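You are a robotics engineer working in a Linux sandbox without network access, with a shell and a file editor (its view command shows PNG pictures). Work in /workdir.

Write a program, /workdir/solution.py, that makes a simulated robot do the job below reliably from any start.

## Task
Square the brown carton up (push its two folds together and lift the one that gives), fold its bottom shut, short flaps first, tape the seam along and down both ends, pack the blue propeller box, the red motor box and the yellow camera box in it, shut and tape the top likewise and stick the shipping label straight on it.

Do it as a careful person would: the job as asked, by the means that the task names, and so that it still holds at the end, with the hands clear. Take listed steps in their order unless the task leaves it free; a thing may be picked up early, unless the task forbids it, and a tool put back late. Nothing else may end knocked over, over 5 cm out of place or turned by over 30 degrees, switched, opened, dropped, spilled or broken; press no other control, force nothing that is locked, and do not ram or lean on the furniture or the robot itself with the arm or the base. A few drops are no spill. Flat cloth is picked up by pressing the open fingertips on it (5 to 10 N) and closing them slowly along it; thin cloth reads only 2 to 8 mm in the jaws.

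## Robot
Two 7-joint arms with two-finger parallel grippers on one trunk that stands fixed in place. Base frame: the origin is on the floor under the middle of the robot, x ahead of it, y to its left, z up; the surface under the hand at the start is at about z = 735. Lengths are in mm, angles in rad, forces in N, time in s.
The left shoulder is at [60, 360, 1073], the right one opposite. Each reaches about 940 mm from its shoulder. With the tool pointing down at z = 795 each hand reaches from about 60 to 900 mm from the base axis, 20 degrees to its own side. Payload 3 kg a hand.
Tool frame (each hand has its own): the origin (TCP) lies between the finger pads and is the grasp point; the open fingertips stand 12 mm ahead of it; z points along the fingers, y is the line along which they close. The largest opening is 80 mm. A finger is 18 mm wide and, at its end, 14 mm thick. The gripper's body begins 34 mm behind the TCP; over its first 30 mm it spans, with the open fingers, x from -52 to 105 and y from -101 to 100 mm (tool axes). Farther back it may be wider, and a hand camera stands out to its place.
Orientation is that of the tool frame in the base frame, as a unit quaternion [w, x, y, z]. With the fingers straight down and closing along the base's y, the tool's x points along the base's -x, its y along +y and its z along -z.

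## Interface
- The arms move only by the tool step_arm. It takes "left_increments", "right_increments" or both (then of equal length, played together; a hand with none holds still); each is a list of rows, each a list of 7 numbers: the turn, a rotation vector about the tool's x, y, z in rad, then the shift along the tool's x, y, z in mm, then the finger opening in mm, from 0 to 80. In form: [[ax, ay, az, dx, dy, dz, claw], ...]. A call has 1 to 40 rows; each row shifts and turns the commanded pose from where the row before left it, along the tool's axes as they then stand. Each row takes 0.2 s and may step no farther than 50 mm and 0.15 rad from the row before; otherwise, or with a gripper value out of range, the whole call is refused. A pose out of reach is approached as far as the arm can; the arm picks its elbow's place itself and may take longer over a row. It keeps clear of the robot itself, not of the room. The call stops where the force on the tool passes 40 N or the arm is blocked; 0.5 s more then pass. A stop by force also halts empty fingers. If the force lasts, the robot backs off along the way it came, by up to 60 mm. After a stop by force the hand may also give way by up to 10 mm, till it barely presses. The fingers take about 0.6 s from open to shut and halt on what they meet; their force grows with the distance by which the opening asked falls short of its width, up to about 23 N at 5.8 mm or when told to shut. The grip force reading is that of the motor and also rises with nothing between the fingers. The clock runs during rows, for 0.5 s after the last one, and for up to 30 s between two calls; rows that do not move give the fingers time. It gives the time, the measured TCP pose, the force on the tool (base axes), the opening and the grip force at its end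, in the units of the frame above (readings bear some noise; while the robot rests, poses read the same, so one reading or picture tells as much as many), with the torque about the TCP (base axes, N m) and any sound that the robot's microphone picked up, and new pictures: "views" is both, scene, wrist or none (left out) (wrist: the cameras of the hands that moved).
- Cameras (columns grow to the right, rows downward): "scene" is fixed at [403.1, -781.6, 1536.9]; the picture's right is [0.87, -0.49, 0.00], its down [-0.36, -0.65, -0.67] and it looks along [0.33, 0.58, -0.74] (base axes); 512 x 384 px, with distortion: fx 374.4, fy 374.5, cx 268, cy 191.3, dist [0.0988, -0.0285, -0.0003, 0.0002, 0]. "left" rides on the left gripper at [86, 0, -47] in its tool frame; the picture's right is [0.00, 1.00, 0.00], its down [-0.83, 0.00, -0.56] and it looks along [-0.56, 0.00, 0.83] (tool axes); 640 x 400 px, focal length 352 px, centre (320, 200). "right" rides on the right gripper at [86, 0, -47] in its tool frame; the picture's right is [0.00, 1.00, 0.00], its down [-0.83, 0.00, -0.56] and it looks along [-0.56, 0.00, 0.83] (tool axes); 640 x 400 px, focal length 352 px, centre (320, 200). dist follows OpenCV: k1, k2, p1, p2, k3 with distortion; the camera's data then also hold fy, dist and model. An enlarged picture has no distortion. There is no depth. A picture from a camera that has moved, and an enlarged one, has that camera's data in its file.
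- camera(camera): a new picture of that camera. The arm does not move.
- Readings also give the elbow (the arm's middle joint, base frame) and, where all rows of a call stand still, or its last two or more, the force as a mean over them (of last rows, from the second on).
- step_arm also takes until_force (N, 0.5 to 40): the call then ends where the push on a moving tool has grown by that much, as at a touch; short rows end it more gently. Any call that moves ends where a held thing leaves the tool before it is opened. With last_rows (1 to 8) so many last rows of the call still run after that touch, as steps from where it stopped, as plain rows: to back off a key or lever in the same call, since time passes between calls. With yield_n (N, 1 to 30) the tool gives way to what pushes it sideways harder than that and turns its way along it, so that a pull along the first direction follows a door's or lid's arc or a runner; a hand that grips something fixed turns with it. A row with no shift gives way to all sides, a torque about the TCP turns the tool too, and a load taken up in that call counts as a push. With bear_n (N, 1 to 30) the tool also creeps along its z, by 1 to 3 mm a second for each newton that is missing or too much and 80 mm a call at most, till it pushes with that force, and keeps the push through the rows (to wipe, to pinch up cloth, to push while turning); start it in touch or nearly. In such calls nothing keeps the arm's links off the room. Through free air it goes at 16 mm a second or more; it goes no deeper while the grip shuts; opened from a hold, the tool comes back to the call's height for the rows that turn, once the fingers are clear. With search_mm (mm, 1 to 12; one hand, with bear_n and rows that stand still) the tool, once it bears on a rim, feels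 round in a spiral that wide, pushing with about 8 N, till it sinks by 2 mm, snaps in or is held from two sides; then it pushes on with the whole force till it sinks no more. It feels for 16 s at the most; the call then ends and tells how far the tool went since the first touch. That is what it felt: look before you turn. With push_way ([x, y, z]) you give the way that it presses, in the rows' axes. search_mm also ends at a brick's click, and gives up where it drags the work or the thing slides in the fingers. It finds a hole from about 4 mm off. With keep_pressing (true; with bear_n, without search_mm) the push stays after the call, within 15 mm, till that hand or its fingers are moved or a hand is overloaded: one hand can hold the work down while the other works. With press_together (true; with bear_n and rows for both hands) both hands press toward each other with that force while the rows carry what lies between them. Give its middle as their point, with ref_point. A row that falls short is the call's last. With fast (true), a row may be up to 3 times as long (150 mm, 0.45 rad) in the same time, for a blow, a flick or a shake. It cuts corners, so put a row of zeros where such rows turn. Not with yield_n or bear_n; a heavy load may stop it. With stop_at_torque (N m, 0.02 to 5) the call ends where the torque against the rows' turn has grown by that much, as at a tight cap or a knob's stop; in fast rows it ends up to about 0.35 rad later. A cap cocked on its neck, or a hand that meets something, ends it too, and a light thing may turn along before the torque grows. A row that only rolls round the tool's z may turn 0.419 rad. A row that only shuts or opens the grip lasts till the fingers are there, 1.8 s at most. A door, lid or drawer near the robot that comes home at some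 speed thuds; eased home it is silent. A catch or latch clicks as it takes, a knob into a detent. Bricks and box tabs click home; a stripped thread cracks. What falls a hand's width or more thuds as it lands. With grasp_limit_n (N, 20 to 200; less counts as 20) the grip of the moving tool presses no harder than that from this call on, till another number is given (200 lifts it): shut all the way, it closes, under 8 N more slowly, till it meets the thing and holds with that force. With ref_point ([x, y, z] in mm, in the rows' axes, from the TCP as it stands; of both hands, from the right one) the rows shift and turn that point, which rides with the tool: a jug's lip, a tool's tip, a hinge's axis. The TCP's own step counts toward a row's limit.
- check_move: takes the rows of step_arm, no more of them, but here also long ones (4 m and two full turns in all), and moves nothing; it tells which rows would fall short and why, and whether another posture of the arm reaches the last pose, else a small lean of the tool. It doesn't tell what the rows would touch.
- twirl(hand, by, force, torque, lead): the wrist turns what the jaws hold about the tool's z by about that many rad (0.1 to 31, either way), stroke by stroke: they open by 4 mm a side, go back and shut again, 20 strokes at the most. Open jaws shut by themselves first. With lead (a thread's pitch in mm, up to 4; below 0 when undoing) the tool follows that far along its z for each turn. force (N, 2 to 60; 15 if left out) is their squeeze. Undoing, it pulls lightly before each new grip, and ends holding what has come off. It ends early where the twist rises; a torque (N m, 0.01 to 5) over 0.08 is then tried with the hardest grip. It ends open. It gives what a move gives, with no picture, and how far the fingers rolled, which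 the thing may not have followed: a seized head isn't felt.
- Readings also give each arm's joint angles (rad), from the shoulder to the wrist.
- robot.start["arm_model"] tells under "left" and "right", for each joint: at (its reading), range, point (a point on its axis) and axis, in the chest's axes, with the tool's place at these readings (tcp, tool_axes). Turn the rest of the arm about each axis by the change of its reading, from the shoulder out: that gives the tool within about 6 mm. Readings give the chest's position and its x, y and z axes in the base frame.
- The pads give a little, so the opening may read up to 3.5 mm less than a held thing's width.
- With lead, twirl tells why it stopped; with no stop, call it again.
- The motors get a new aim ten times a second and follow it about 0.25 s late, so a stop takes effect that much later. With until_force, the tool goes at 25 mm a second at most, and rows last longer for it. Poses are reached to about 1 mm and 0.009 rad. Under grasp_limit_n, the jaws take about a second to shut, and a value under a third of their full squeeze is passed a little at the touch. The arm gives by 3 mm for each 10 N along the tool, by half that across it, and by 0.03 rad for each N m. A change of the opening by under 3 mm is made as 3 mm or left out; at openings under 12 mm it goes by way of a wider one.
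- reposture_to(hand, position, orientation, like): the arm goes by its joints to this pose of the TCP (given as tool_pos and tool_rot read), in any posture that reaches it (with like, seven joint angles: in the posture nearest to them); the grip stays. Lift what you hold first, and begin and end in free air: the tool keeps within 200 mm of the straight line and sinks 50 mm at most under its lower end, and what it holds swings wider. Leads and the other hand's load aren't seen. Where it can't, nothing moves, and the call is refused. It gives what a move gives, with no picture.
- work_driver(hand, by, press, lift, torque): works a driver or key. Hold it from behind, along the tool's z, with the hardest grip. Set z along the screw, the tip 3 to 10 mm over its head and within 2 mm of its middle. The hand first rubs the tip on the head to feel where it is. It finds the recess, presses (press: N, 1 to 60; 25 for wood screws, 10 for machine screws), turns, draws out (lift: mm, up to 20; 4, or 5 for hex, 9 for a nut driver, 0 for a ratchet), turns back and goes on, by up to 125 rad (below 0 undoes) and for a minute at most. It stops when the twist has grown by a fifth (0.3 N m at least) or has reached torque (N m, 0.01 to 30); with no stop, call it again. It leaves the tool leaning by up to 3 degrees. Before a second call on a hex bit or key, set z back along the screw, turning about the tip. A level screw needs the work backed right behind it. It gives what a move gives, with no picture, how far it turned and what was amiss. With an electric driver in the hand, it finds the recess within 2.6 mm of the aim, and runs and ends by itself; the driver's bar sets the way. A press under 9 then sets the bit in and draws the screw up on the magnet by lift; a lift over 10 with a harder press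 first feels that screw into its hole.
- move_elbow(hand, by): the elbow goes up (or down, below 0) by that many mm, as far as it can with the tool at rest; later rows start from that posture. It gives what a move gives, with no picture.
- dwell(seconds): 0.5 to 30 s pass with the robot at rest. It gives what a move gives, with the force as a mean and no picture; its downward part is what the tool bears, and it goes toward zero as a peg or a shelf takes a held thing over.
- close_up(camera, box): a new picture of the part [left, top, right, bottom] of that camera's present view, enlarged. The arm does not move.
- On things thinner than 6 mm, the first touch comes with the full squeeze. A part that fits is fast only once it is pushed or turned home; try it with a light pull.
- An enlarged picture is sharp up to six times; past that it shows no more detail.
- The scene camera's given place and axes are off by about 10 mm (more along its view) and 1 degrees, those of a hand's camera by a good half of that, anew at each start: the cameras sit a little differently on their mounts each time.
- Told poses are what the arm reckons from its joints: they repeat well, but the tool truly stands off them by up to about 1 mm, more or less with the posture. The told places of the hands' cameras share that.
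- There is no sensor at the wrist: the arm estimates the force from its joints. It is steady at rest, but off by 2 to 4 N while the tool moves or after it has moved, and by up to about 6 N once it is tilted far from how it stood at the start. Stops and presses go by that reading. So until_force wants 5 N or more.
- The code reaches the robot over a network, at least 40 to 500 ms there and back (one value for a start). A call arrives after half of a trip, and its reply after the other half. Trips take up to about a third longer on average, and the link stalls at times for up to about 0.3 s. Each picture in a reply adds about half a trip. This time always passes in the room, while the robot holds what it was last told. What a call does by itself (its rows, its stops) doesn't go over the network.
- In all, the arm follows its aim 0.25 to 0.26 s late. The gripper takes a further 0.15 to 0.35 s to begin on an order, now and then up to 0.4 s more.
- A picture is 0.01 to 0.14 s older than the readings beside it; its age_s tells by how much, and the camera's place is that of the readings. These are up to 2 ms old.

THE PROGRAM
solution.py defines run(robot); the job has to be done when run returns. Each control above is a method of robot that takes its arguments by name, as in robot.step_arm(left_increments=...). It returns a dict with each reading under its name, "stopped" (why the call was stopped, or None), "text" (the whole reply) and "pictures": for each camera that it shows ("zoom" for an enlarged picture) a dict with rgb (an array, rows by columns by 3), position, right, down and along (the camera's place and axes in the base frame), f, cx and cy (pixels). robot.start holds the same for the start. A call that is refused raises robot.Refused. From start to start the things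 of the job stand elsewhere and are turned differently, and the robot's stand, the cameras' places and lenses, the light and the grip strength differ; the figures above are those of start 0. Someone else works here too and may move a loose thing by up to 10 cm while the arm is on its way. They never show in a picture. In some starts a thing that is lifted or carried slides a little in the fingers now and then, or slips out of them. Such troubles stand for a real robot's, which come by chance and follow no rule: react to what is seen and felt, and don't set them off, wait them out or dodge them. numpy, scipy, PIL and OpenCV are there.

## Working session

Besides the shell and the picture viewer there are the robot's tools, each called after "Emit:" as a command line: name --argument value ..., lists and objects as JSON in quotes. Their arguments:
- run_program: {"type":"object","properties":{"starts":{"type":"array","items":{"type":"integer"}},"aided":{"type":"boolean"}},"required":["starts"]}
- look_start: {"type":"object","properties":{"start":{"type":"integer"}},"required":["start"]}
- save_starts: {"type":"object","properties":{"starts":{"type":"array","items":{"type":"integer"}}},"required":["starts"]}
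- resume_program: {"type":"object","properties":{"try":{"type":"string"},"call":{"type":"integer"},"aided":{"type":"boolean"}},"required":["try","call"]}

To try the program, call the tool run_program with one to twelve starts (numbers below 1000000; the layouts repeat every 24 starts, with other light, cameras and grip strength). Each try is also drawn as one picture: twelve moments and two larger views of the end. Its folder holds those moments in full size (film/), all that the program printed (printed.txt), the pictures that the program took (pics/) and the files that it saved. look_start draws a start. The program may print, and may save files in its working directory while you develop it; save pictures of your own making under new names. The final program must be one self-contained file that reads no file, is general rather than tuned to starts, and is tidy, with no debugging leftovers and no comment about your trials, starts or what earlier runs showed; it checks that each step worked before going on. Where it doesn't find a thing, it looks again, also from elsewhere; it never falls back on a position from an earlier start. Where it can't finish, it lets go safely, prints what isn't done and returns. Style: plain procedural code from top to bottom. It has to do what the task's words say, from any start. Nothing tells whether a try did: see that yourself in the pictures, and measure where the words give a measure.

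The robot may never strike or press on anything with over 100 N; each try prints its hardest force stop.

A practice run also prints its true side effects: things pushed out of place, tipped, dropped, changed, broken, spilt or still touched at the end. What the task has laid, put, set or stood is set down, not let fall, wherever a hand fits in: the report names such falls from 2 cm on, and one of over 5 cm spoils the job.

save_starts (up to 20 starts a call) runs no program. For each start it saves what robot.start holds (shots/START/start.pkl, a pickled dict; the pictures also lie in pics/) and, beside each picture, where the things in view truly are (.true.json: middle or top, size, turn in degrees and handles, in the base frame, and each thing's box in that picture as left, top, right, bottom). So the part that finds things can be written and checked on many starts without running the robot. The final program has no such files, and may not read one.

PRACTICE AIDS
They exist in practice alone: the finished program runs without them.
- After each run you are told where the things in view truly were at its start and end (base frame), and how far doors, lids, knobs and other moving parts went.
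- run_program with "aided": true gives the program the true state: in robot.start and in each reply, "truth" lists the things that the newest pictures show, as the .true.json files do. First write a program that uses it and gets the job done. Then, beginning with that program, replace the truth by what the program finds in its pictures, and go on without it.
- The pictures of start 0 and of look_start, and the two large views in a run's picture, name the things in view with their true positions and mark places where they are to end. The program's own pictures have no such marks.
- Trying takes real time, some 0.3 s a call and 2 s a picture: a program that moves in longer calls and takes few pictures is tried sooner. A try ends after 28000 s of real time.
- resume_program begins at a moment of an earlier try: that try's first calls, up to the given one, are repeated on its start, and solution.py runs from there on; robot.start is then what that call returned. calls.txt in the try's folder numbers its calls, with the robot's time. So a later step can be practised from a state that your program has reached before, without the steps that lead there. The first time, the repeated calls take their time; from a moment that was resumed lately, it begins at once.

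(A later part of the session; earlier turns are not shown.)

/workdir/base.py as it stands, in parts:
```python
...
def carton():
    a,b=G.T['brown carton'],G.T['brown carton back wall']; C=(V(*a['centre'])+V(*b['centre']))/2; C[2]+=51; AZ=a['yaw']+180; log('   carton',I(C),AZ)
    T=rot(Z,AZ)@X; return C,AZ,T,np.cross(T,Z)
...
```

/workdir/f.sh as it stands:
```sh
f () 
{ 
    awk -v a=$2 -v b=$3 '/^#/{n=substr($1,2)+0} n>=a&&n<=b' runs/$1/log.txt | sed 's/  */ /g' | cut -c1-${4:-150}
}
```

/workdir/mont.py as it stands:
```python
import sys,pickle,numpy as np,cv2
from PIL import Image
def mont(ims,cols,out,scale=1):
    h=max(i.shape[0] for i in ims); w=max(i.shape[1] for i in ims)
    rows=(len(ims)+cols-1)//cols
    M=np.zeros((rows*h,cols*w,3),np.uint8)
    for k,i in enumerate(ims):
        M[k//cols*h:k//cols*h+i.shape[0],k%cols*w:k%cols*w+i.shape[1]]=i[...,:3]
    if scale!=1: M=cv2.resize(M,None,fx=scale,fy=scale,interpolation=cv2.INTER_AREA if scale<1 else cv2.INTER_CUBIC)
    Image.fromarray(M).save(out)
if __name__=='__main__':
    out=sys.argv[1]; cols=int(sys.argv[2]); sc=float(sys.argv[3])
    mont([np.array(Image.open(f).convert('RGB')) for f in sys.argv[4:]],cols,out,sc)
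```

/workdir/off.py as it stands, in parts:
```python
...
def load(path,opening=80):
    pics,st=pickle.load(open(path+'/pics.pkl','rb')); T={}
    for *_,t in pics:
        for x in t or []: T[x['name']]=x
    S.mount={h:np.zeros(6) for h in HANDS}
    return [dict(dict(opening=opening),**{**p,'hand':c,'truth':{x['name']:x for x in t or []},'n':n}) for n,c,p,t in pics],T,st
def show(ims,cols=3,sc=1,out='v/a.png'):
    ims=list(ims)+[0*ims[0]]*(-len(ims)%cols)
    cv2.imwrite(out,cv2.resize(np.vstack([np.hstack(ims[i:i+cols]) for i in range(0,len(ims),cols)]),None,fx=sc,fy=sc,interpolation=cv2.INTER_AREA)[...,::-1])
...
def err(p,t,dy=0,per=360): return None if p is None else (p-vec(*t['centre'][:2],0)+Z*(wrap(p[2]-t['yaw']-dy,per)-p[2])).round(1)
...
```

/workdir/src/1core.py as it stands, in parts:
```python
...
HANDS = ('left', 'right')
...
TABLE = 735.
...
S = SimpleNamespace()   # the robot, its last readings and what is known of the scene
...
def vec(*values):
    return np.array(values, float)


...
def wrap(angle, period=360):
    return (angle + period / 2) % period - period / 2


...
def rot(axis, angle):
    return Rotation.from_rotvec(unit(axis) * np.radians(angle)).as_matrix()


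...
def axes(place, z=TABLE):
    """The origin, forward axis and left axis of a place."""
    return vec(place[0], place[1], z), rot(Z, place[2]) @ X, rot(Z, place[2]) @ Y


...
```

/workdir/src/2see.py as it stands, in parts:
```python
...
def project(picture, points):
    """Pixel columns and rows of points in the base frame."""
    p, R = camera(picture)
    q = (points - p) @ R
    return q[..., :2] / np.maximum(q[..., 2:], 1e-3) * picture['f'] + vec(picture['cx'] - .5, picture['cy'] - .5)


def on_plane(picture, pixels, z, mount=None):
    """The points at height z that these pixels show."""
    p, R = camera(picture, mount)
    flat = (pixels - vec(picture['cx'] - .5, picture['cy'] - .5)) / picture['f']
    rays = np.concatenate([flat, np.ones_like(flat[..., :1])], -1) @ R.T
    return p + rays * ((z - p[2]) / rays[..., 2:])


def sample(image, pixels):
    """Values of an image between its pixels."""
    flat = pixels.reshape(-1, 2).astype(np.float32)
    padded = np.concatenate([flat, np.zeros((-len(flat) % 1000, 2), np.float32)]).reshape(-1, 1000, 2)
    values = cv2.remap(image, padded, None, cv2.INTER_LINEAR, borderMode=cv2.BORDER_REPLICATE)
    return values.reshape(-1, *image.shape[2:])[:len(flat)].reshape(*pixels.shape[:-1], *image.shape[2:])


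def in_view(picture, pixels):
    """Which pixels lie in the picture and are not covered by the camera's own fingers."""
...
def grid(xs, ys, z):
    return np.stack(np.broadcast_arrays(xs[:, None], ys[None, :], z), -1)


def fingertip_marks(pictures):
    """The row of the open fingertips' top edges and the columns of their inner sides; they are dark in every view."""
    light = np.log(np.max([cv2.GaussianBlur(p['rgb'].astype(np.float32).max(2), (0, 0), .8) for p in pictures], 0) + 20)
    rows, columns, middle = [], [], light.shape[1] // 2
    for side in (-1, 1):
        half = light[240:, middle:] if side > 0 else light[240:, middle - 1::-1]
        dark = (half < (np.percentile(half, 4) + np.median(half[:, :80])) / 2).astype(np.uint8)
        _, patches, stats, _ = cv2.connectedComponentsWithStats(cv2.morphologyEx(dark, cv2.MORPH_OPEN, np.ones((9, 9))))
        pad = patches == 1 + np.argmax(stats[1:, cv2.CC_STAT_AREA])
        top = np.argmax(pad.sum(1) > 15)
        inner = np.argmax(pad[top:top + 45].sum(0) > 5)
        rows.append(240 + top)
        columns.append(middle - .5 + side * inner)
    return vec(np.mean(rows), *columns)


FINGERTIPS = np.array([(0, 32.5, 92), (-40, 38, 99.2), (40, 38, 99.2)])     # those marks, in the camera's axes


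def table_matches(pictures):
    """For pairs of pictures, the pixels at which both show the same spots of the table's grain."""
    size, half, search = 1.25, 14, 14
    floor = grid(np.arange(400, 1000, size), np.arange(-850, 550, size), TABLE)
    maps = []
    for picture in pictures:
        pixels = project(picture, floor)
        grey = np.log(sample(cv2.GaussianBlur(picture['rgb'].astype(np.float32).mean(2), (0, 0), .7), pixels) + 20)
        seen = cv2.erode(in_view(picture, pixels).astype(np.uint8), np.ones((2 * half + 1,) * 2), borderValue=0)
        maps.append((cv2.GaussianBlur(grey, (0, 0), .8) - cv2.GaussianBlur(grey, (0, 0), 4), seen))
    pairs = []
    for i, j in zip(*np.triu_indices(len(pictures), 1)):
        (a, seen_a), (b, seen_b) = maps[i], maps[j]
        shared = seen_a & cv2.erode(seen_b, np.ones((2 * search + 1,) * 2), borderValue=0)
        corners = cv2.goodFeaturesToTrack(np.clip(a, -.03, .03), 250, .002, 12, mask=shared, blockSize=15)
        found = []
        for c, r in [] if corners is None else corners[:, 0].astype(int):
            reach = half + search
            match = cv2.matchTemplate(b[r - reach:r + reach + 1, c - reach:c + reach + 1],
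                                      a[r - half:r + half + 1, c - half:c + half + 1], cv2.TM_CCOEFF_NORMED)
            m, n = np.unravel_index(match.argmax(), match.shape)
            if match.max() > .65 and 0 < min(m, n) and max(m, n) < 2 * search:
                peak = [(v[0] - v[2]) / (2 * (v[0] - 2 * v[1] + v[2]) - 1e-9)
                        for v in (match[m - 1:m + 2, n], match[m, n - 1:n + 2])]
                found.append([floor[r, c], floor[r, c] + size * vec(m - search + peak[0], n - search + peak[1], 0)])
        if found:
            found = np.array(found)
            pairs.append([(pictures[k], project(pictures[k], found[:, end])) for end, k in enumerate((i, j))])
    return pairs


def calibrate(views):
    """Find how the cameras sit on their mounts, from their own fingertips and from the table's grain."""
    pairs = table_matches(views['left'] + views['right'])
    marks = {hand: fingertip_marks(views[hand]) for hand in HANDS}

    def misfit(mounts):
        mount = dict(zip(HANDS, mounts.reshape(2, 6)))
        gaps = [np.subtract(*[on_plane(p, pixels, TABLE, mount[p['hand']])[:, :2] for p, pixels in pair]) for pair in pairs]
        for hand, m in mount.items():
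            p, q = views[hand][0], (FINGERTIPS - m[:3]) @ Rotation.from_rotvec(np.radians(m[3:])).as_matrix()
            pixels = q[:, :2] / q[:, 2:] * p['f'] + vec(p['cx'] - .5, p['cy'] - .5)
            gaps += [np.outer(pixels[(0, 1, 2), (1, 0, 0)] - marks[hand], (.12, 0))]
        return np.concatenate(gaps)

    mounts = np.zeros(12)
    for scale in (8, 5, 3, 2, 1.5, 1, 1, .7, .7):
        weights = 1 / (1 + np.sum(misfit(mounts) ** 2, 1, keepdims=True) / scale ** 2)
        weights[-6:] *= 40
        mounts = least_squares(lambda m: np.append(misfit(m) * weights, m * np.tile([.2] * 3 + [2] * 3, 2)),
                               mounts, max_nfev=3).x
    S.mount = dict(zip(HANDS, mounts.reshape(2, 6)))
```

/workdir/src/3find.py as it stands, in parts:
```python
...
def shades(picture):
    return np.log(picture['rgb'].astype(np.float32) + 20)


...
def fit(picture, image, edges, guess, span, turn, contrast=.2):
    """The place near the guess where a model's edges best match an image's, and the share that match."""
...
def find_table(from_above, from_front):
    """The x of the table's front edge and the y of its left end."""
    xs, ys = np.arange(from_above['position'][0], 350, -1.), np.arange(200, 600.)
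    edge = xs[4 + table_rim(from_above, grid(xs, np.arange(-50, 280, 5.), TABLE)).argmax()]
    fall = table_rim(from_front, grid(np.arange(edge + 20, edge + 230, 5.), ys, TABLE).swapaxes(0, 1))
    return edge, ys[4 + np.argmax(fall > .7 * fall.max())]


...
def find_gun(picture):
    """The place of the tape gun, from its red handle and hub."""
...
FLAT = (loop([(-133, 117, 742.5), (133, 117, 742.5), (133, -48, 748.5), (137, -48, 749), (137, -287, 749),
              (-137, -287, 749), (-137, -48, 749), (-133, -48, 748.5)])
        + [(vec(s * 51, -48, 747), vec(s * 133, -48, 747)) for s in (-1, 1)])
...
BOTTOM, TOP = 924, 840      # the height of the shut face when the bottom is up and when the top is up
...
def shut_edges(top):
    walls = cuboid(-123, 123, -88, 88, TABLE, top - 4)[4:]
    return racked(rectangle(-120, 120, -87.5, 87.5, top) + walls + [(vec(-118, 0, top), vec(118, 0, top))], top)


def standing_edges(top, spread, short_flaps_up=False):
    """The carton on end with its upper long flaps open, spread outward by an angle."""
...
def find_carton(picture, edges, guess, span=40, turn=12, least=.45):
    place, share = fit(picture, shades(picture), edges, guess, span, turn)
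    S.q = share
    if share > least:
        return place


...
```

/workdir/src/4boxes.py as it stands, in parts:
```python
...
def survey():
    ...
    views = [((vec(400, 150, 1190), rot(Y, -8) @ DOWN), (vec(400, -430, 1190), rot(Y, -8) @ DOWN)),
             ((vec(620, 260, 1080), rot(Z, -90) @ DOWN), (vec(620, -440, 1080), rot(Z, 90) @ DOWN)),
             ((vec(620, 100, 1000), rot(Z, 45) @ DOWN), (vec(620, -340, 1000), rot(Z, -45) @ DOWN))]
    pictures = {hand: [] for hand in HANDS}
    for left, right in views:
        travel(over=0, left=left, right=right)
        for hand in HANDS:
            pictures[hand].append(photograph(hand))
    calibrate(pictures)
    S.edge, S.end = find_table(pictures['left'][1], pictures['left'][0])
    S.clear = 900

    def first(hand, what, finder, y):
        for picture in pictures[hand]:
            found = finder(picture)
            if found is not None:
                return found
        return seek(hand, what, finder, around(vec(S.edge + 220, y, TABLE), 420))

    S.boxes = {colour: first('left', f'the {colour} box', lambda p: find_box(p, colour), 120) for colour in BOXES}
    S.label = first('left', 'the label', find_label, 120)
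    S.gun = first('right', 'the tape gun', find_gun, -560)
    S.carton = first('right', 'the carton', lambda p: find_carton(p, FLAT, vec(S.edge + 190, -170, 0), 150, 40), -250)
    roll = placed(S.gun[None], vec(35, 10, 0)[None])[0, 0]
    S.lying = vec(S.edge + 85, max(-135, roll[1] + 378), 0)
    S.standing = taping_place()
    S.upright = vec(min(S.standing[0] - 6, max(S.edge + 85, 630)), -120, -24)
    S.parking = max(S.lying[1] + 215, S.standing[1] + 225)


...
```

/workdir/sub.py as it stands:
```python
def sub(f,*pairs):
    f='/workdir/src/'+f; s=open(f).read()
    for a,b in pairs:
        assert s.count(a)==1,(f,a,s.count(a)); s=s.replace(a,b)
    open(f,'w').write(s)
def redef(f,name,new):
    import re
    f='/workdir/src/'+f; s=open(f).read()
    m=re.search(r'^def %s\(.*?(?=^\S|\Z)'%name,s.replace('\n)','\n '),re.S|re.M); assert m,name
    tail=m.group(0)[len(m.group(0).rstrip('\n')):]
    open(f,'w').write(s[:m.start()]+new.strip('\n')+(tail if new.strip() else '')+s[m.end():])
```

```bash
cd /workdir && python3 - <<'E'
from sub import *
redef('2see.py','fingertip_marks','''
def fingertip_marks(pictures):
    """For each open fingertip, the row of its top edge and the column of its inner side; they are dark in every view."""
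    light = np.log(np.max([cv2.GaussianBlur(p['rgb'].astype(np.float32).max(2), (0, 0), .8) for p in pictures], 0) + 20)
    marks, middle = [], light.shape[1] // 2
    for side in (-1, 1):
        half = light[240:, middle:] if side > 0 else light[240:, middle - 1::-1]
        dark = (half < (np.percentile(half, 4) + np.median(half[:, :80])) / 2).astype(np.uint8)
        _, patches, stats, _ = cv2.connectedComponentsWithStats(cv2.morphologyEx(dark, cv2.MORPH_OPEN, np.ones((9, 9))))
        pad = patches == 1 + np.argmax(stats[1:, cv2.CC_STAT_AREA])
        top = np.argmax(pad.sum(1) > 15)
        inner = np.argmax(pad[top:top + 45].sum(0) > 5)
        fall = np.maximum(-np.diff(half[top - 4:top + 5, inner + 16:inner + 36].mean(1)), 1e-6) ** 2
        marks += [240 + top + np.average(np.arange(-3., 5), weights=fall), middle - .5 + side * inner]
    return vec(*marks)
''')
sub('2see.py',("FINGERTIPS = np.array([(0, 32.5, 92), (-40, 38, 99.2), (40, 38, 99.2)])     # those marks, in the camera's axes",
"# Those marks in the camera's axes.\nFINGERTIPS = np.array([(-46, 32.5, 92), (-40, 38, 99.2), (46, 32.5, 92), (40, 38, 99.2)])"),
("gaps += [np.outer(pixels[(0, 1, 2), (1, 0, 0)] - marks[hand], (.12, 0))]","off = pixels[(0, 1, 2, 3), (1, 0, 1, 0)] - marks[hand]\n            gaps += [np.outer([off[0] + off[2], 2 * off[1], 2 * off[3], 3 * (off[0] - off[2])], (.06, 0))]"),
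("weights[-6:] *= 40","weights[-8:] *= 40"))
E
cat > ev.py <<'E'
from off import *
import re
def evaluate(run,P):
    out=[]
    log=open(run+'/log.txt').read()
    for p in P:
        T=p['truth']
        if p['hand']=='right' and 'red tape gun' in T and T['red tape gun']['centre'][2]<770 and p['opening']>50 and sum(o[0]=='g' for o in out)<3 and p['n']>10:
            g=find_gun(p)
            if g is not None: out.append(('g',err(g,T['red tape gun'])))
        f,b=T.get('brown carton'),T.get('brown carton back wall')
        if p['hand']=='right' and f and b and f['centre'][2]>860 and sum(o[0]=='c' for o in out)<2 and p['position'][2]>1150 and 'brown carton front bottom flap' in T:
            t=vec(*np.add(f['centre'],b['centre'])[:2]/2,wrap(f['yaw'],180)); a=T['brown carton front bottom flap']['now']
            pl,q=fit(p,shades(p),shut_edges(BOTTOM) if a>85 else standing_edges(BOTTOM,-a),t,20,5); out.append(('c',(pl-t).round(1)))
    return ' '.join('%s%s'%o for o in out)
if __name__=='__main__':
  for run in sys.argv[1:]:
    run='runs/'+run
    P,T,st=load(run); vars(S).update(st); print(run,'old',evaluate(run,P))
    V={h:[p for p in P[:6] if p['hand']==h] for h in HANDS}
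    S.mount={h:np.zeros(6) for h in HANDS}; calibrate(V); print('   ',S.mount['left'],S.mount['right']); print('    new',evaluate(run,P))
E
python3 ev.py 084_start2 084_start3 084_start7 084_start11 084_start12
```

```text
runs/084_start2 old c[-0.3  5.3  1. ] c[-1.8  6.7 -0.4] g[1.7 1.5 0.4] g[2.2 0.8 0.3] g[ 2.8  0.7 -0.2]
    [-2.97 -0.37 -2.98  0.58  0.15 -0.3 ] [ 7.86 -0.87  5.21  0.95  0.15  0.7 ]
    new c[-0.3  3.   0.3] c[-1.8  3.9 -0.5] g[-0.5  1.8 -0.1] g[ 0.2  1.4 -0.1] g[ 0.4  1.5 -0.4]
runs/084_start3 old c[-1.2 -2.3 -1.3] c[-4.  -4.  -1.7] g[-4.5  1.4 -1.1] g[-5.3  1.3 -1.2] g[-4.1  0.9 -0.7]
    [ 1.83 -2.54 -8.1   0.17  0.04 -0.09] [-0.06  3.21 -1.78 -0.06 -0.58  0.54]
    new c[-1.2 -1.5 -0.1] c[-4.8 -3.9 -0.6] g[-4.2  2.5 -0.3] g[-5.   2.3 -0.4] g[-3.6  1.9  0.1]
runs/084_start7 old c[0.2 0.6 0.5] c[-0.3  0.5 -0.2] g[ 1.  -0.5  0.5] g[ 0.7 -1.3  0.4]
    [ 4.69 -7.15 -2.38 -0.16  0.29  0.3 ] [  0.98  -3.28 -10.91   0.3    0.41  -0.41]
    new c[0.2 0.5 0.4] c[-0.3  0.5 -0.3] g[ 0.9 -0.6  0.3] g[ 0.6 -1.3  0.4]
runs/084_start11 old c[-0.8  0.2  0.3] c[-0.9  0.6  0.2] g[-0.5  0.2 -0. ] g[-0.2  0.6  0. ] g[-0.9  1.5  0.2]
    [-1.65 -1.15  1.28  0.09  0.35 -0.18] [-1.87 -5.49  3.25 -0.01 -0.45  0.34]
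    new c[-0.8  0.3  0.3] c[-1.2  0.8  0.3] g[-0.2  0.2 -0. ] g[-0.1  0.6 -0. ] g[-0.5  1.4  0.2]
runs/084_start12 old c[-0.5 -0.3 -0.5] c[-0.   0.9 -0.2] g[ 1.6 -1.4 -0.5] g[ 1.9 -1.6 -0.7]
    [-2.63 -1.98  6.32 -0.03  0.23  0.11] [ 0.38  0.76 -3.78  0.42  0.15 -0.27]
    new c[-0.3 -0.3 -0.6] c[ 0.   0.9 -0.2] g[ 1.6 -1.4 -0.6] g[ 1.8 -1.6 -0.7]
```

```bash
cd /workdir && cat > t1.py <<'E'
from off import *
ims=[]
for run in ('084_start2','084_start3'):
    P,T,st=load('runs/'+run); vars(S).update(st)
    V={h:[p for p in P[:6] if p['hand']==h] for h in HANDS}
    S.mount={h:np.zeros(6) for h in HANDS}; pairs=table_matches(V['left']+V['right']); calibrate(V)
    for p in V['right']:
        im=p['rgb'].copy()
        for pair in pairs:
            for k in (0,1):
                if pair[k][0] is p:
                    g=np.subtract(*[on_plane(q,px,TABLE)[:,:2] for q,px in pair]); e=np.linalg.norm(g,axis=1)
                    other=pair[1-k][0]['hand']
                    for px,x in zip(pair[k][1],e):
                        cv2.circle(im,tuple(px.astype(int)),2 if other=='right' else 4,(0,200,0) if x<1 else (0,0,255) if x<2.5 else (255,0,0),1)
        ims.append(im)
show(ims,3,.85)
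E
python3 t1.py
```

```text
(no output)
```

View /workdir/v/a.png

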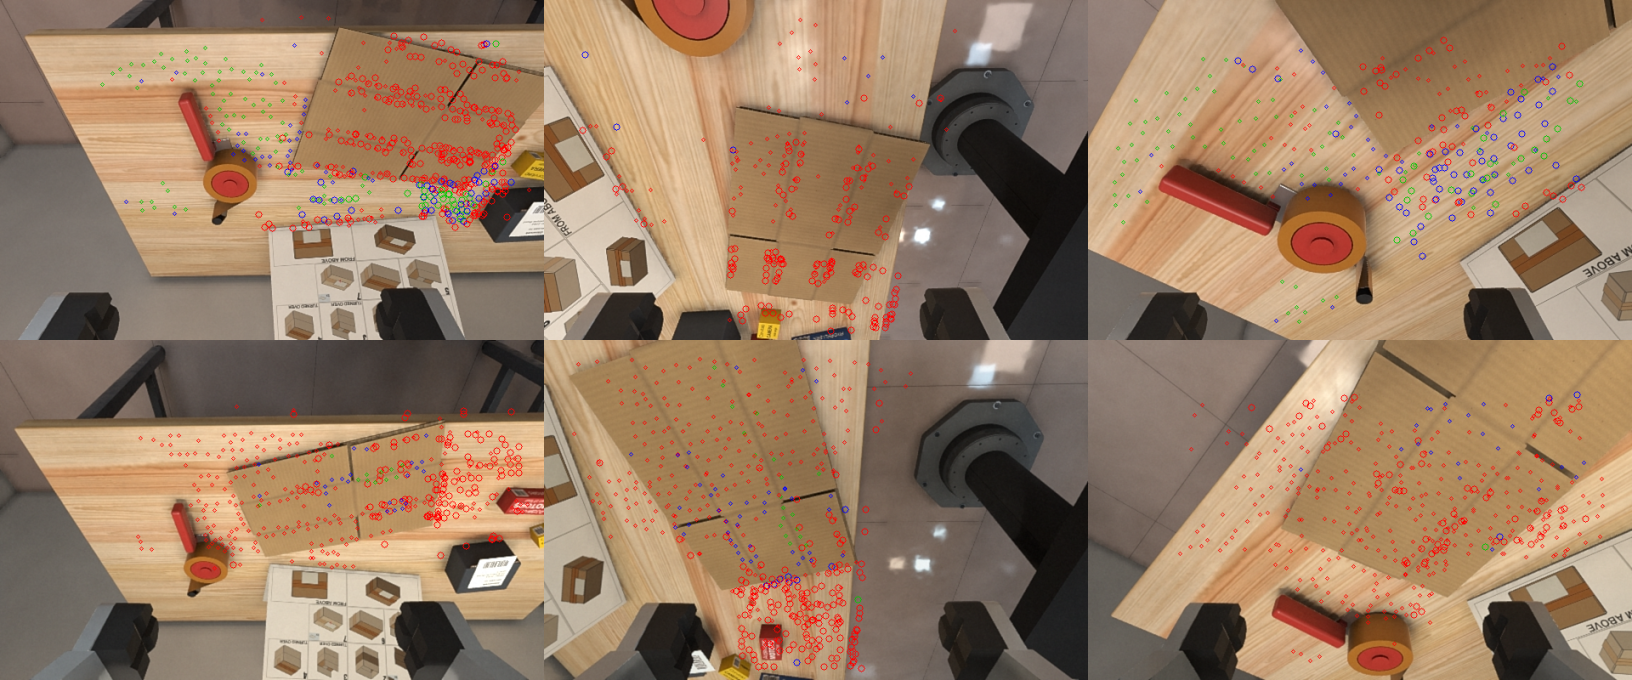

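```bash
cd /workdir && python3 - <<'E'
from sub import *
redef('2see.py','table_matches','''
def table_matches(pictures):
    """For pairs of pictures, the pixels at which both show the same spots of the table's grain.

    With each spot goes a matrix that weighs an error by how well the grain pins it down in that direction.
    """
    size, half, search = 1.25, 14, 14
    floor = grid(np.arange(S.edge, S.edge + 430, size), np.arange(-880, S.end, size), TABLE)
    local = (floor - axes(S.carton)[0]) @ rot(Z, S.carton[2]) + Y * 85
    bare = (np.abs(local[..., 0]) > 150) | (np.abs(local[..., 1]) > 215)
    maps = []
    for picture in pictures:
        pixels = project(picture, floor)
        grey = np.log(sample(cv2.GaussianBlur(picture['rgb'].astype(np.float32).mean(2), (0, 0), .7), pixels) + 20)
        seen = cv2.erode((in_view(picture, pixels) & bare).astype(np.uint8), np.ones((2 * half + 1,) * 2), borderValue=0)
        inside = cv2.erode(in_view(picture, pixels).astype(np.uint8), np.ones((2 * (half + search) + 1,) * 2), borderValue=0)
        maps.append((cv2.GaussianBlur(grey, (0, 0), .8) - cv2.GaussianBlur(grey, (0, 0), 4), seen, inside))
    pairs = []
    for i, j in zip(*np.triu_indices(len(pictures), 1)):
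        (a, seen, _), (b, _, inside) = maps[i], maps[j]
        corners = cv2.goodFeaturesToTrack(np.clip(a, -.03, .03), 250, .002, 12, mask=seen & inside, blockSize=15)
        spots, weights = [], []
        for c, r in [] if corners is None else corners[:, 0].astype(int):
            reach = half + search
            match = cv2.matchTemplate(b[r - reach:r + reach + 1, c - reach:c + reach + 1],
                                      a[r - half:r + half + 1, c - half:c + half + 1], cv2.TM_CCOEFF_NORMED)
            m, n = np.unravel_index(match.argmax(), match.shape)
            if match.max() > .6 and 0 < min(m, n) and max(m, n) < 2 * search:
                top = match[m - 1:m + 2, n - 1:n + 2].astype(float)
                skew = np.diff(np.diff(top[::2, ::2], axis=0))[0, 0] / 4
                curve = -np.array([[np.diff(top[:, 1], 2)[0], skew], [skew, np.diff(top[1], 2)[0]]])
                sharpness, ways = np.linalg.eigh(curve)
                if sharpness[0] > 0:
                    peak = np.linalg.solve(curve, vec(top[2, 1] - top[0, 1], top[1, 2] - top[1, 0]) / 2)
                    spots.append([floor[r, c], floor[r, c] + size * vec(*vec(m, n) - search + peak, 0)])
                    weights.append(np.sqrt(sharpness / sharpness[1])[:, None] * ways.T)
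        if spots:
            ends = [(pictures[k], project(pictures[k], np.array(spots)[:, end])) for end, k in enumerate((i, j))]
            pairs.append((ends, np.array(weights)))
    return pairs
''')
sub('2see.py',("""        gaps = [np.subtract(*[on_plane(p, pixels, TABLE, mount[p['hand']])[:, :2] for p, pixels in pair]) for pair in pairs]
""","""        gaps = []
        for ends, weights in pairs:
            first, second = (on_plane(p, pixels, TABLE, mount[p['hand']])[:, :2] for p, pixels in ends)
            gaps.append(np.einsum('nij,nj->ni', weights, first - second))
"""))
sub('4boxes.py',("""    calibrate(pictures)
    S.edge, S.end = find_table(pictures['left'][1], pictures['left'][0])
    S.clear = 900
""","""    S.clear = 900
"""),("""    S.boxes = {colour: first(""","""    S.edge, S.end = find_table(pictures['left'][1], pictures['left'][0])
    S.carton = first('right', 'the carton', lambda p: find_carton(p, FLAT, vec(S.edge + 190, -170, 0), 150, 40), -250)
    calibrate(pictures)
    S.edge, S.end = find_table(pictures['left'][1], pictures['left'][0])
    S.boxes = {colour: first("""),("""    S.carton = first('right', 'the carton', lambda p: find_carton(p, FLAT, vec(S.edge + 190, -170, 0), 150, 40), -250)
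    roll""","""    roll"""))
E
python3 - <<'E'
import re
s=open('/workdir/ev.py').read()
s=s.replace("S.mount={h:np.zeros(6) for h in HANDS}; calibrate(V);","""S.mount={h:np.zeros(6) for h in HANDS}; S.edge,S.end=find_table(V['left'][1],V['left'][0])
    S.carton=next(c for c in (find_carton(p, FLAT, vec(S.edge + 190, -170, 0), 150, 40) for p in V['right']) if c is not None); t=time.time(); calibrate(V); print('    t%.1f'%(time.time()-t),[len(w) for e,w in table_matches(V['left']+V['right'])],end='');""")
open('/workdir/ev.py','w').write(s)
E
python3 ev.py 084_start2 084_start3 084_start7 084_start11 084_start12 083_start0 083_start4 083_start18
```

```text
runs/084_start2 old c[-0.3  5.3  1. ] c[-1.8  6.7 -0.4] g[1.7 1.5 0.4] g[2.2 0.8 0.3] g[ 2.8  0.7 -0.2]
    t1.5 [89, 177, 76, 99, 37, 83, 44, 72, 32, 34, 57, 105, 139, 86]    [-2.99 -0.41 -2.91  0.54  0.16 -0.31] [ 7.64 -0.97  5.25  0.88  0.26  0.65]
    new c[-0.9  3.3  0.5] c[-2.4  4.3 -0.5] g[-0.2  2.2  0.1] g[0.7 1.9 0. ] g[ 0.7  1.6 -0.6]
runs/084_start3 old c[-1.2 -2.3 -1.3] c[-4.  -4.  -1.7] g[-4.5  1.4 -1.1] g[-5.3  1.3 -1.2] g[-4.1  0.9 -0.7]
    t1.9 [164, 189, 149, 149, 16, 147, 68, 97, 81, 97, 93, 104, 21]    [ 1.82 -2.65 -8.03  0.11  0.06 -0.07] [ 0.14  2.15 -1.33 -0.73 -0.67  0.59]
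    new c[-1.1  2.6  0. ] c[-1.7  2.  -0.2] g[ 0.6  2.3 -0.2] g[ 0.7  2.1 -0.4] g[0.6 2.  0.3]
runs/084_start7 old c[0.2 0.6 0.5] c[-0.3  0.5 -0.2] g[ 1.  -0.5  0.5] g[ 0.7 -1.3  0.4]
    t1.5 [147, 156, 132, 125, 133, 92, 108, 5, 74, 88, 121, 53, 13]    [ 4.81 -7.14 -2.39 -0.15  0.24  0.33] [  0.84  -3.32 -10.96   0.3    0.47  -0.44]
    new c[0.  0.5 0.5] c[-0.6  0.3 -0.2] g[ 0.6 -0.4  0.4] g[ 0.6 -1.1  0.4]
runs/084_start11 old c[-0.8  0.2  0.3] c[-0.9  0.6  0.2] g[-0.5  0.2 -0. ] g[-0.2  0.6  0. ] g[-0.9  1.5  0.2]
    t1.3 [175, 189, 128, 89, 4, 143, 80, 72, 52, 51, 77, 57, 1]    [-1.61 -1.27  1.3   0.02  0.35 -0.13] [-1.73 -5.46  3.27 -0.   -0.52  0.35]
    new c[-0.5  0.3  0.3] c[-0.3  0.8  0.1] g[-0.3 -0.1 -0.1] g[-0.2  0.4 -0.1] g[-0.4  1.   0.1]
runs/084_start12 old c[-0.5 -0.3 -0.5] c[-0.   0.9 -0.2] g[ 1.6 -1.4 -0.5] g[ 1.9 -1.6 -0.7]
    t1.6 [168, 151, 113, 127, 15, 147, 76, 97, 5, 51, 65, 120, 60, 24]    [-2.58 -1.96  6.38 -0.02  0.22  0.14] [ 0.29  0.66 -3.94  0.41  0.19 -0.28]
    new c[-0.5 -0.5 -0.5] c[-0.2  0.8 -0.3] g[ 1.5 -1.2 -0.5] g[ 1.7 -1.4 -0.6]
runs/083_start0 old c[-0.6  0.8 -0.3] c[-0.5  1.7  0.2]
    t1.7 [181, 211, 110, 112, 31, 182, 49, 88, 4, 46, 66, 77, 99, 28]    [-2.    3.29 -3.46 -0.02  0.05  0.24] [-7.64 -0.27 -0.93 -0.12  0.22  0.12]
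    new c[-0.   0.8  0.1] c[-0.2  1.5  0.2]
runs/083_start4 old c[-0.3 -0.9  0.1] c[-0.3  0.6  1. ]
    t1.5 [126, 191, 112, 107, 47, 111, 78, 72, 49, 45, 60, 101, 162, 87]    [-1.51  0.44 -0.59 -1.25  0.56 -0.6 ] [-2.66 -4.85 -2.1  -0.19 -0.3  -0.48]
    new c[ 0.6 -0.5  0.3] c[-0.5  0.6  0.6]
runs/083_start18 old c[-0.2  0.8 -0.5] c[-1.2  1.9 -1. ]
    t1.8 [150, 187, 123, 135, 34, 136, 66, 103, 21, 39, 61, 121, 116, 62]    [-1.48  2.06 -6.68  0.12  0.37  0.27] [ 8.02 -6.47 -3.5  -0.23  0.15 -0.16]
    new c[-0.5  0.2 -0.7] c[-1.4  1.4 -0.2]
```

```bash
cd /workdir && cat > t1.py <<'E'
from off import *
ims=[]
for run,hand in (('084_start2','right'),('084_start3','right'),('083_start4','left')):
    P,T,st=load('runs/'+run); vars(S).update(st)
    V={h:[p for p in P[:6] if p['hand']==h] for h in HANDS}
    S.mount={h:np.zeros(6) for h in HANDS};S.edge,S.end=find_table(V['left'][1],V['left'][0])
    S.carton=next(c for c in (find_carton(p, FLAT, vec(S.edge + 190, -170, 0), 150, 40) for p in V['right']) if c is not None)
    for it in range(3):
        pairs=table_matches(V['left']+V['right']); calibrate(V)
        E=[np.linalg.norm(np.einsum('nij,nj->ni',w,np.subtract(*[on_plane(q,px,TABLE)[:,:2] for q,px in ends])),axis=1) for ends,w in pairs]
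        print(run,S.mount[hand],' '.join('%s%d%s%d:%d/%d'%(e[0][0]['hand'][0],e[0][0]['n'],e[1][0]['hand'][0],e[1][0]['n'],(x<.8).sum(),len(x)) for (e,w),x in zip(pairs,E)))
    for p in V[hand]:
        im=p['rgb'].copy()
        for (pair,w),e in zip(pairs,E):
            for k in (0,1):
                if pair[k][0] is p:
                    for px,x in zip(pair[k][1],e):
                        cv2.circle(im,tuple(px.astype(int)),2 if pair[1-k][0]['hand']==hand else 4,(0,200,0) if x<.8 else (0,0,255) if x<2 else (255,0,0),1)
        ims.append(im)
show(ims,3,.8)
E
python3 t1.py
```

```text
084_start2 [ 7.64 -0.97  5.25  0.88  0.26  0.65] l2l5:60/89 l2l8:102/161 l2r3:42/77 l2r6:22/53 l2r9:32/38 l5l8:35/51 l5r3:29/49 l5r6:0/23 l5r9:30/36 l8r3:2/30 l8r6:0/6 r3r6:10/15 r3r9:137/151 r6r9:3/8
084_start2 [ 7.57 -0.99  5.25  0.88  0.29  0.65] l2l5:58/89 l2l8:100/177 l2r3:42/76 l2r6:34/99 l2r9:35/37 l5l8:39/83 l5r3:29/44 l5r6:32/72 l5r9:28/32 l8r3:4/34 l8r6:2/57 r3r6:73/105 r3r9:121/139 r6r9:79/86
084_start2 [ 7.57 -0.99  5.25  0.88  0.29  0.65] l2l5:59/90 l2l8:99/179 l2r3:38/78 l2r6:34/98 l2r9:33/35 l5l8:39/80 l5r3:27/40 l5r6:31/70 l5r9:27/31 l8r3:5/33 l8r6:2/57 r3r6:72/104 r3r9:123/136 r6r9:78/84
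084_start3 [ 0.14  2.15 -1.33 -0.73 -0.67  0.59] l2l5:110/156 l2l8:105/178 l2r3:0/21 l2r6:38/77 l2r9:2/13 l5l8:87/115 l5r3:30/39 l5r6:27/77 l8r3:0/7 l8r6:0/6 r3r6:52/85 r3r9:55/87 r6r9:16/17
084_start3 [ 0.14  2.19 -1.29 -0.72 -0.66  0.6 ] l2l5:106/164 l2l8:107/189 l2r3:87/149 l2r6:69/149 l2r9:6/16 l5l8:107/147 l5r3:53/68 l5r6:42/97 l8r3:57/81 l8r6:55/97 r3r6:66/93 r3r9:56/104 r6r9:16/21
084_start3 [ 0.14  2.19 -1.29 -0.72 -0.66  0.6 ] l2l5:105/162 l2l8:106/183 l2r3:82/144 l2r6:67/148 l2r9:8/18 l5l8:111/150 l5r3:57/70 l5r6:44/101 l8r3:49/73 l8r6:55/94 r3r6:66/92 r3r9:59/107 r6r9:15/22
083_start4 [-1.51  0.44 -0.59 -1.25  0.56 -0.6 ] l2l5:42/92 l2l8:145/225 l2r3:0/11 l2r6:26/43 l2r9:0/4 l5l8:8/53 l5r3:16/29 l5r6:28/52 l5r9:0/3 l8r3:0/2 l8r6:45/59 r3r6:77/95 r3r9:136/171 r6r9:71/79
083_start4 [-1.44  0.5  -0.52 -1.23  0.53 -0.57] l2l5:92/126 l2l8:145/191 l2r3:77/112 l2r6:87/107 l2r9:42/47 l5l8:77/111 l5r3:64/78 l5r6:52/72 l5r9:38/49 l8r3:29/45 l8r6:44/60 r3r6:86/101 r3r9:135/162 r6r9:79/87
083_start4 [-1.44  0.5  -0.52 -1.23  0.53 -0.57] l2l5:87/123 l2l8:144/199 l2r3:72/109 l2r6:81/102 l2r9:39/43 l5l8:80/115 l5r3:66/80 l5r6:57/71 l5r9:41/50 l8r3:26/42 l8r6:42/59 r3r6:88/102 r3r9:135/164 r6r9:80/88
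```

View /workdir/v/a.png

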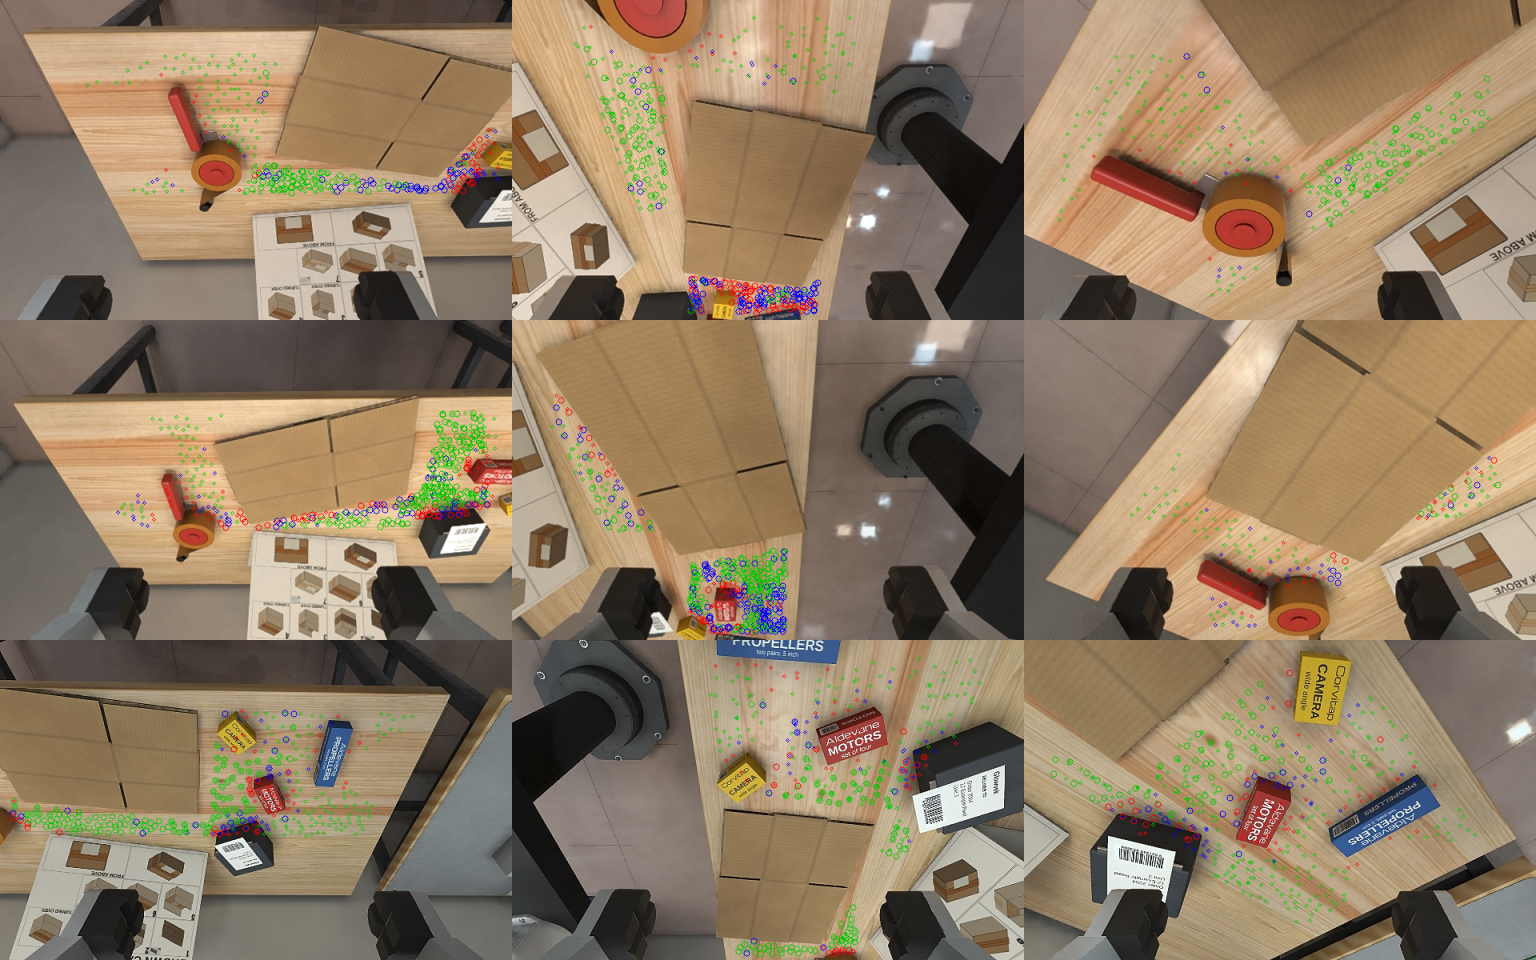

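```bash
cd /workdir && cat > t1.py <<'E'
from off import *
P,T,st=load('runs/084_start2'); vars(S).update(st); print(S.qq, S.standing,S.edge)
show([p['rgb'] for p in P if p['n'] in (148,150,152)],3,.8)
for p in P:
    if p['n'] in (148,150,152): print([ (n,t['centre'],t['size']) for n,t in p['truth'].items() if 'tape' in n and 'gun' not in n])
E
python3 t1.py; . f.sh; f 084_start3 123 140 | head -30
```

```text
[array([0.39, 0.4 ], dtype=float32), array([0.23, 0.23], dtype=float32), array([0.01, 0.01], dtype=float32)] [ 598. -130.   24.] 460.79999999999995
[]
[]
[]
#123 r(843,-98,1055) e(0,0,0) F(4,0,-6) g22 M-0.39 gf21 
#124 r(827,-97,1055) e(0,0,-1) F(4,0,-7) g22 M0.13 gf20 
#125 r(809,-97,1056) e(1,0,1) F(7,-1,-6) g23 M-0.75 gf21 
#126 r(804,-97,1104) e(1,0,1) F(8,-1,-8) g24 M-0.71 gf21 heard: rip, rip
#127 r(788,-96,1126) e(0,0,11) F(3,0,11) g22 M0.21 gf21 heard: rip
#128 r(788,-96,1127) e(0,0,7) F(4,0,5) g22 M0.08 gf22 
#129 r(788,-96,1127) e(0,0,7) F(4,0,5) g22 M0.09 gf21 
#130 r(757,-95,1127) e(0,0,7) F(4,-1,4) g22 M-0.03 gf21 heard: rip
#131 l(600,137,977) e(-1,0,0) F(-1,0,0) g40 
#132 r(457,-85,1076) e(22,-1,13) F(4,-2,-3) g22 M-0.63 gf21 heard: rip, rip, rip, rip, rip
#133 r(435,-84,1064) e(0,0,1) F(4,-1,-2) g22 M-0.60 gf21 heard: rip
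#134 l(708,-40,951) e(0,1,-2) F(0,1,0) g0 
#135 l(709,-40,954) e(1,1,1) F(0,1,-1) g0 
#136 l(708,-41,937) e(0,0,8) F(-4,2,12) g0 
#137 r(362,-82,966) e(0,0,0) F(4,-2,-7) g22 M0.06 gf21 j4!0.06 
#138 r(374,-82,965) e(-3,0,-1) F(-6,-2,-5) g23 M0.36 gf21 j4!0.10 heard: rip
#139 r(374,-82,914) e(-3,0,0) F(-4,-2,-4) g23 M0.64 gf21 j4!0.14 heard: rip
#140 r(466,-86,1032) e(0,-1,1) F(3,0,-7) g23 M0.12 gf20 
```

View /workdir/v/a.png

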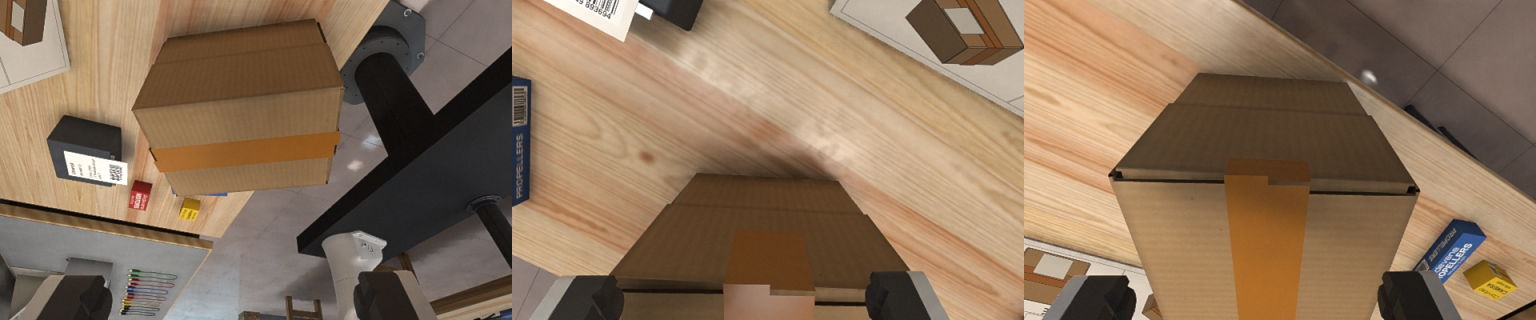

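```bash
cd /workdir && . f.sh; f 083_start15 44 58 170; echo; for r in runs/08[34]_*; do grep -m1 -A3 'F(-*[0-9]*,2[0-9],' $r/log.txt | tail -3 | sed 's/  */ /g' | cut -c1-110 | tr '\n' ' '; echo; done 2>/dev/null | grep -v '^$'; echo; f 084_start7 371 398 150; python3 mont.py v/a.png 3 1 runs/084_start15/s01.png runs/084_start12/s01.png runs/084_start7/s01.png
```

```text
#44 r(645,-237,760) e(3,-1,6) F(3,-2,9) g80 
#45 r(642,-236,791) e(0,0,1) F(0,-1,-1) g80 
#46 r(522,-221,1063) e(0,-1,0) F(-1,-1,-1) g80 
#48 l(648,3,770) e(0,1,0) F(0,0,0) g50 r(650,-402,779) e(0,0,0) F(1,-2,0) g80 
#49 l(648,4,751) e(0,1,1) F(-2,1,1) g50 r(650,-401,759) e(1,1,1) F(-1,-2,-1) g80 
#50 l(650,-11,750) e(3,14,0) F(-3,28,6) g50 r(650,-389,760) e(0,-14,2) F(2,-28,1) g80 
#51 l(651,-11,750) e(3,13,0) F(-2,25,5) g50 r(650,-389,772) e(1,-14,2) F(1,-26,1) g80 
#52 l(649,-9,749) e(1,5,-1) F(-1,11,2) g50 r(650,-379,812) e(1,-4,2) F(0,-12,2) g80 
#53 l(650,34,753) e(2,6,3) F(0,13,7) g50 r(650,-219,923) e(2,-4,8) F(-4,-7,15) g80 
#54 l(647,89,900) e(0,1,0) F(1,1,1) g50 
#55 r(650,-180,925) e(1,0,6) F(0,-2,7) g16 
#56 r(650,-149,924) e(2,1,12) F(-1,-2,20) g80 
#57 l(412,93,1034) e(0,1,1) F(-1,0,-1) g80 
#58 l(430,-77,1033) e(-2,20,1) F(-1,0,0) g80 

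#65 l(596,-7,751) e(0,5,1) F(2,11,1) g50 r(597,-377,811) e(0,-5,1) F(2,-10,2) g80  #66 l(598,37,755) e(2,6,5) F(-1,14,8) g50 r(598,-216,923) e(2,-4,8) F(-2,-10,20) g80  #67 l(594,92,900) e(-2,1,0) F(1,-1,-1) g50  
#66 l(645,-8,750) e(3,12,0) F(-1,26,4) g50 r(642,-387,771) e(-1,-15,0) F(3,-24,4) g80  #67 l(643,-7,750) e(1,5,0) F(2,10,1) g50 r(643,-378,810) e(0,-6,0) F(1,-11,3) g80  #68 l(645,38,754) e(2,7,4) F(0,14,7) g50 r(644,-216,924) e(1,-3,9) F(-1,-6,21) g80  
#51 l(651,-11,750) e(3,13,0) F(-2,25,5) g50 r(650,-389,772) e(1,-14,2) F(1,-26,1) g80  #52 l(649,-9,749) e(1,5,-1) F(-1,11,2) g50 r(650,-379,812) e(1,-4,2) F(0,-12,2) g80  #53 l(650,34,753) e(2,6,3) F(0,13,7) g50 r(650,-219,923) e(2,-4,8) F(-4,-7,15) g80  
#66 l(632,-4,750) e(0,12,0) F(-8,28,7) g51 r(653,-380,772) e(1,-13,2) F(4,-25,0) g80  #67 l(631,-3,750) e(-1,5,0) F(-3,12,1) g50 r(653,-372,811) e(0,-4,1) F(3,-10,1) g80  #68 l(630,41,754) e(1,6,4) F(-1,13,7) g50 r(645,-210,923) e(2,-3,9) F(3,-6,16) g80  
#38 l(601,-4,751) e(3,13,1) F(0,26,4) g50 r(593,-382,772) e(0,-14,2) F(1,-28,0) g80  #39 l(600,-3,751) e(1,5,1) F(1,10,2) g50 r(593,-374,812) e(0,-6,1) F(0,-13,2) g80  #40 l(601,41,754) e(2,6,4) F(1,13,8) g50 r(596,-212,924) e(1,-3,9) F(-3,-10,21) g80  
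#66 l(659,-8,750) e(4,13,0) F(0,27,5) g50 r(640,-386,773) e(-1,-13,3) F(0,-23,2) g80  #67 l(657,-7,750) e(1,5,0) F(2,11,2) g50 r(641,-378,812) e(0,-5,1) F(1,-11,4) g80  #68 l(660,36,754) e(3,6,4) F(-1,12,7) g50 r(649,-216,923) e(1,-3,9) F(-1,-8,15) g80  
#54 l(647,-7,749) e(3,13,-1) F(-4,28,6) g50 r(643,-385,770) e(0,-13,0) F(1,-25,2) g80  #55 l(646,-5,749) e(1,6,-1) F(-1,11,2) g50 r(642,-376,809) e(0,-5,-1) F(1,-12,0) g80  #56 l(646,-3,750) e(2,-35,0) F(-2,2,1) g50 r(644,-320,889) e(1,-108,-26) F(0,-4,-1) g80 stopped in row 19 (lef 
#55 l(640,-7,749) e(2,12,-1) F(-2,24,5) g50 r(650,-384,771) e(1,-13,1) F(1,-24,0) g80  #56 l(639,-6,749) e(1,5,-1) F(0,9,2) g50 r(649,-376,810) e(0,-5,0) F(2,-7,-1) g80  #57 l(638,38,752) e(2,5,2) F(-1,11,7) g50 r(646,-215,924) e(2,-4,9) F(-3,-5,16) g80  
#71 l(596,-5,749) e(1,5,-1) F(1,10,-1) g50 r(591,-375,811) e(0,-5,1) F(0,-13,2) g80  #72 l(598,38,754) e(3,5,4) F(2,14,7) g50 r(594,-214,924) e(1,-3,9) F(-3,-9,19) g80  #73 l(596,93,900) e(-1,0,0) F(2,0,-3) g50  

#371 r(520,-520,1091) e(0,0,1) F(0,-2,0) g80 
#372 l(685,94,1021) e(0,0,-1) F(0,1,-3) g80 
#374 r(695,-311,1082) e(0,0,0) F(0,-2,0) g80 
 look q0.76 n1 (634,-137,19) err (0,0,0)
#376 r(520,-520,1091) e(0,0,1) F(0,-3,0) g80 
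#377 l(685,94,1021) e(0,0,-1) F(0,1,-2) g40 
#378 l(675,113,1016) e(-10,19,-6) F(2,2,0) g40 
#379 l(739,105,826) e(0,0,0) F(1,1,-1) g40 
#380 l(774,100,826) e(0,1,0) F(1,4,-4) g40 
#381 l(774,100,826) e(0,1,0) F(0,0,-2) g5 
#382 l(736,105,930) e(1,0,0) F(1,0,-4) g5 
#383 l(736,105,1020) e(0,0,0) F(0,1,-3) g5 
#384 l(610,-98,1020) e(-126,-203,0) F(0,3,-4) g5 
#385 r(715,-187,875) e(0,0,0) F(2,-1,0) g0 
#386 r(715,-188,854) e(1,0,7) F(-2,0,14) g0 
#387 l(608,-98,930) e(-1,0,0) F(0,-1,-1) g5 
#388 l(583,-107,867) e(-1,0,0) F(2,2,-1) g5 
#389 l(582,-107,868) e(-1,0,0) F(2,2,-2) g24 
#390 l(543,-120,868) e(-1,0,1) F(1,2,-4) g24 
#391 l(636,-89,901) e(-2,0,1) F(0,0,-4) g43 
#392 l(636,-88,865) e(-2,0,1) F(2,1,0) g44 
#393 l(636,-88,864) e(-2,1,0) F(0,0,-4) g43 
#394 l(609,-98,865) e(-2,0,1) F(1,1,-2) g43 
#395 l(611,-97,863) e(0,0,-1) F(6,-1,-4) g43 
#396 l(610,-97,971) e(-1,1,1) F(1,0,-4) g43 r(734,-245,914) e(0,-1,0) F(2,-1,0) g0 heard: thud
#397 l(418,299,1090) e(-2,-1,0) F(0,1,-3) g80 r(695,-311,1083) e(0,0,1) F(1,-2,-1) g80 
#398 l(420,301,1090) e(0,1,0) F(1,0,-3) g80 
 look q0.75 n1 (696,-115,19) err (-1,-1,1)
```

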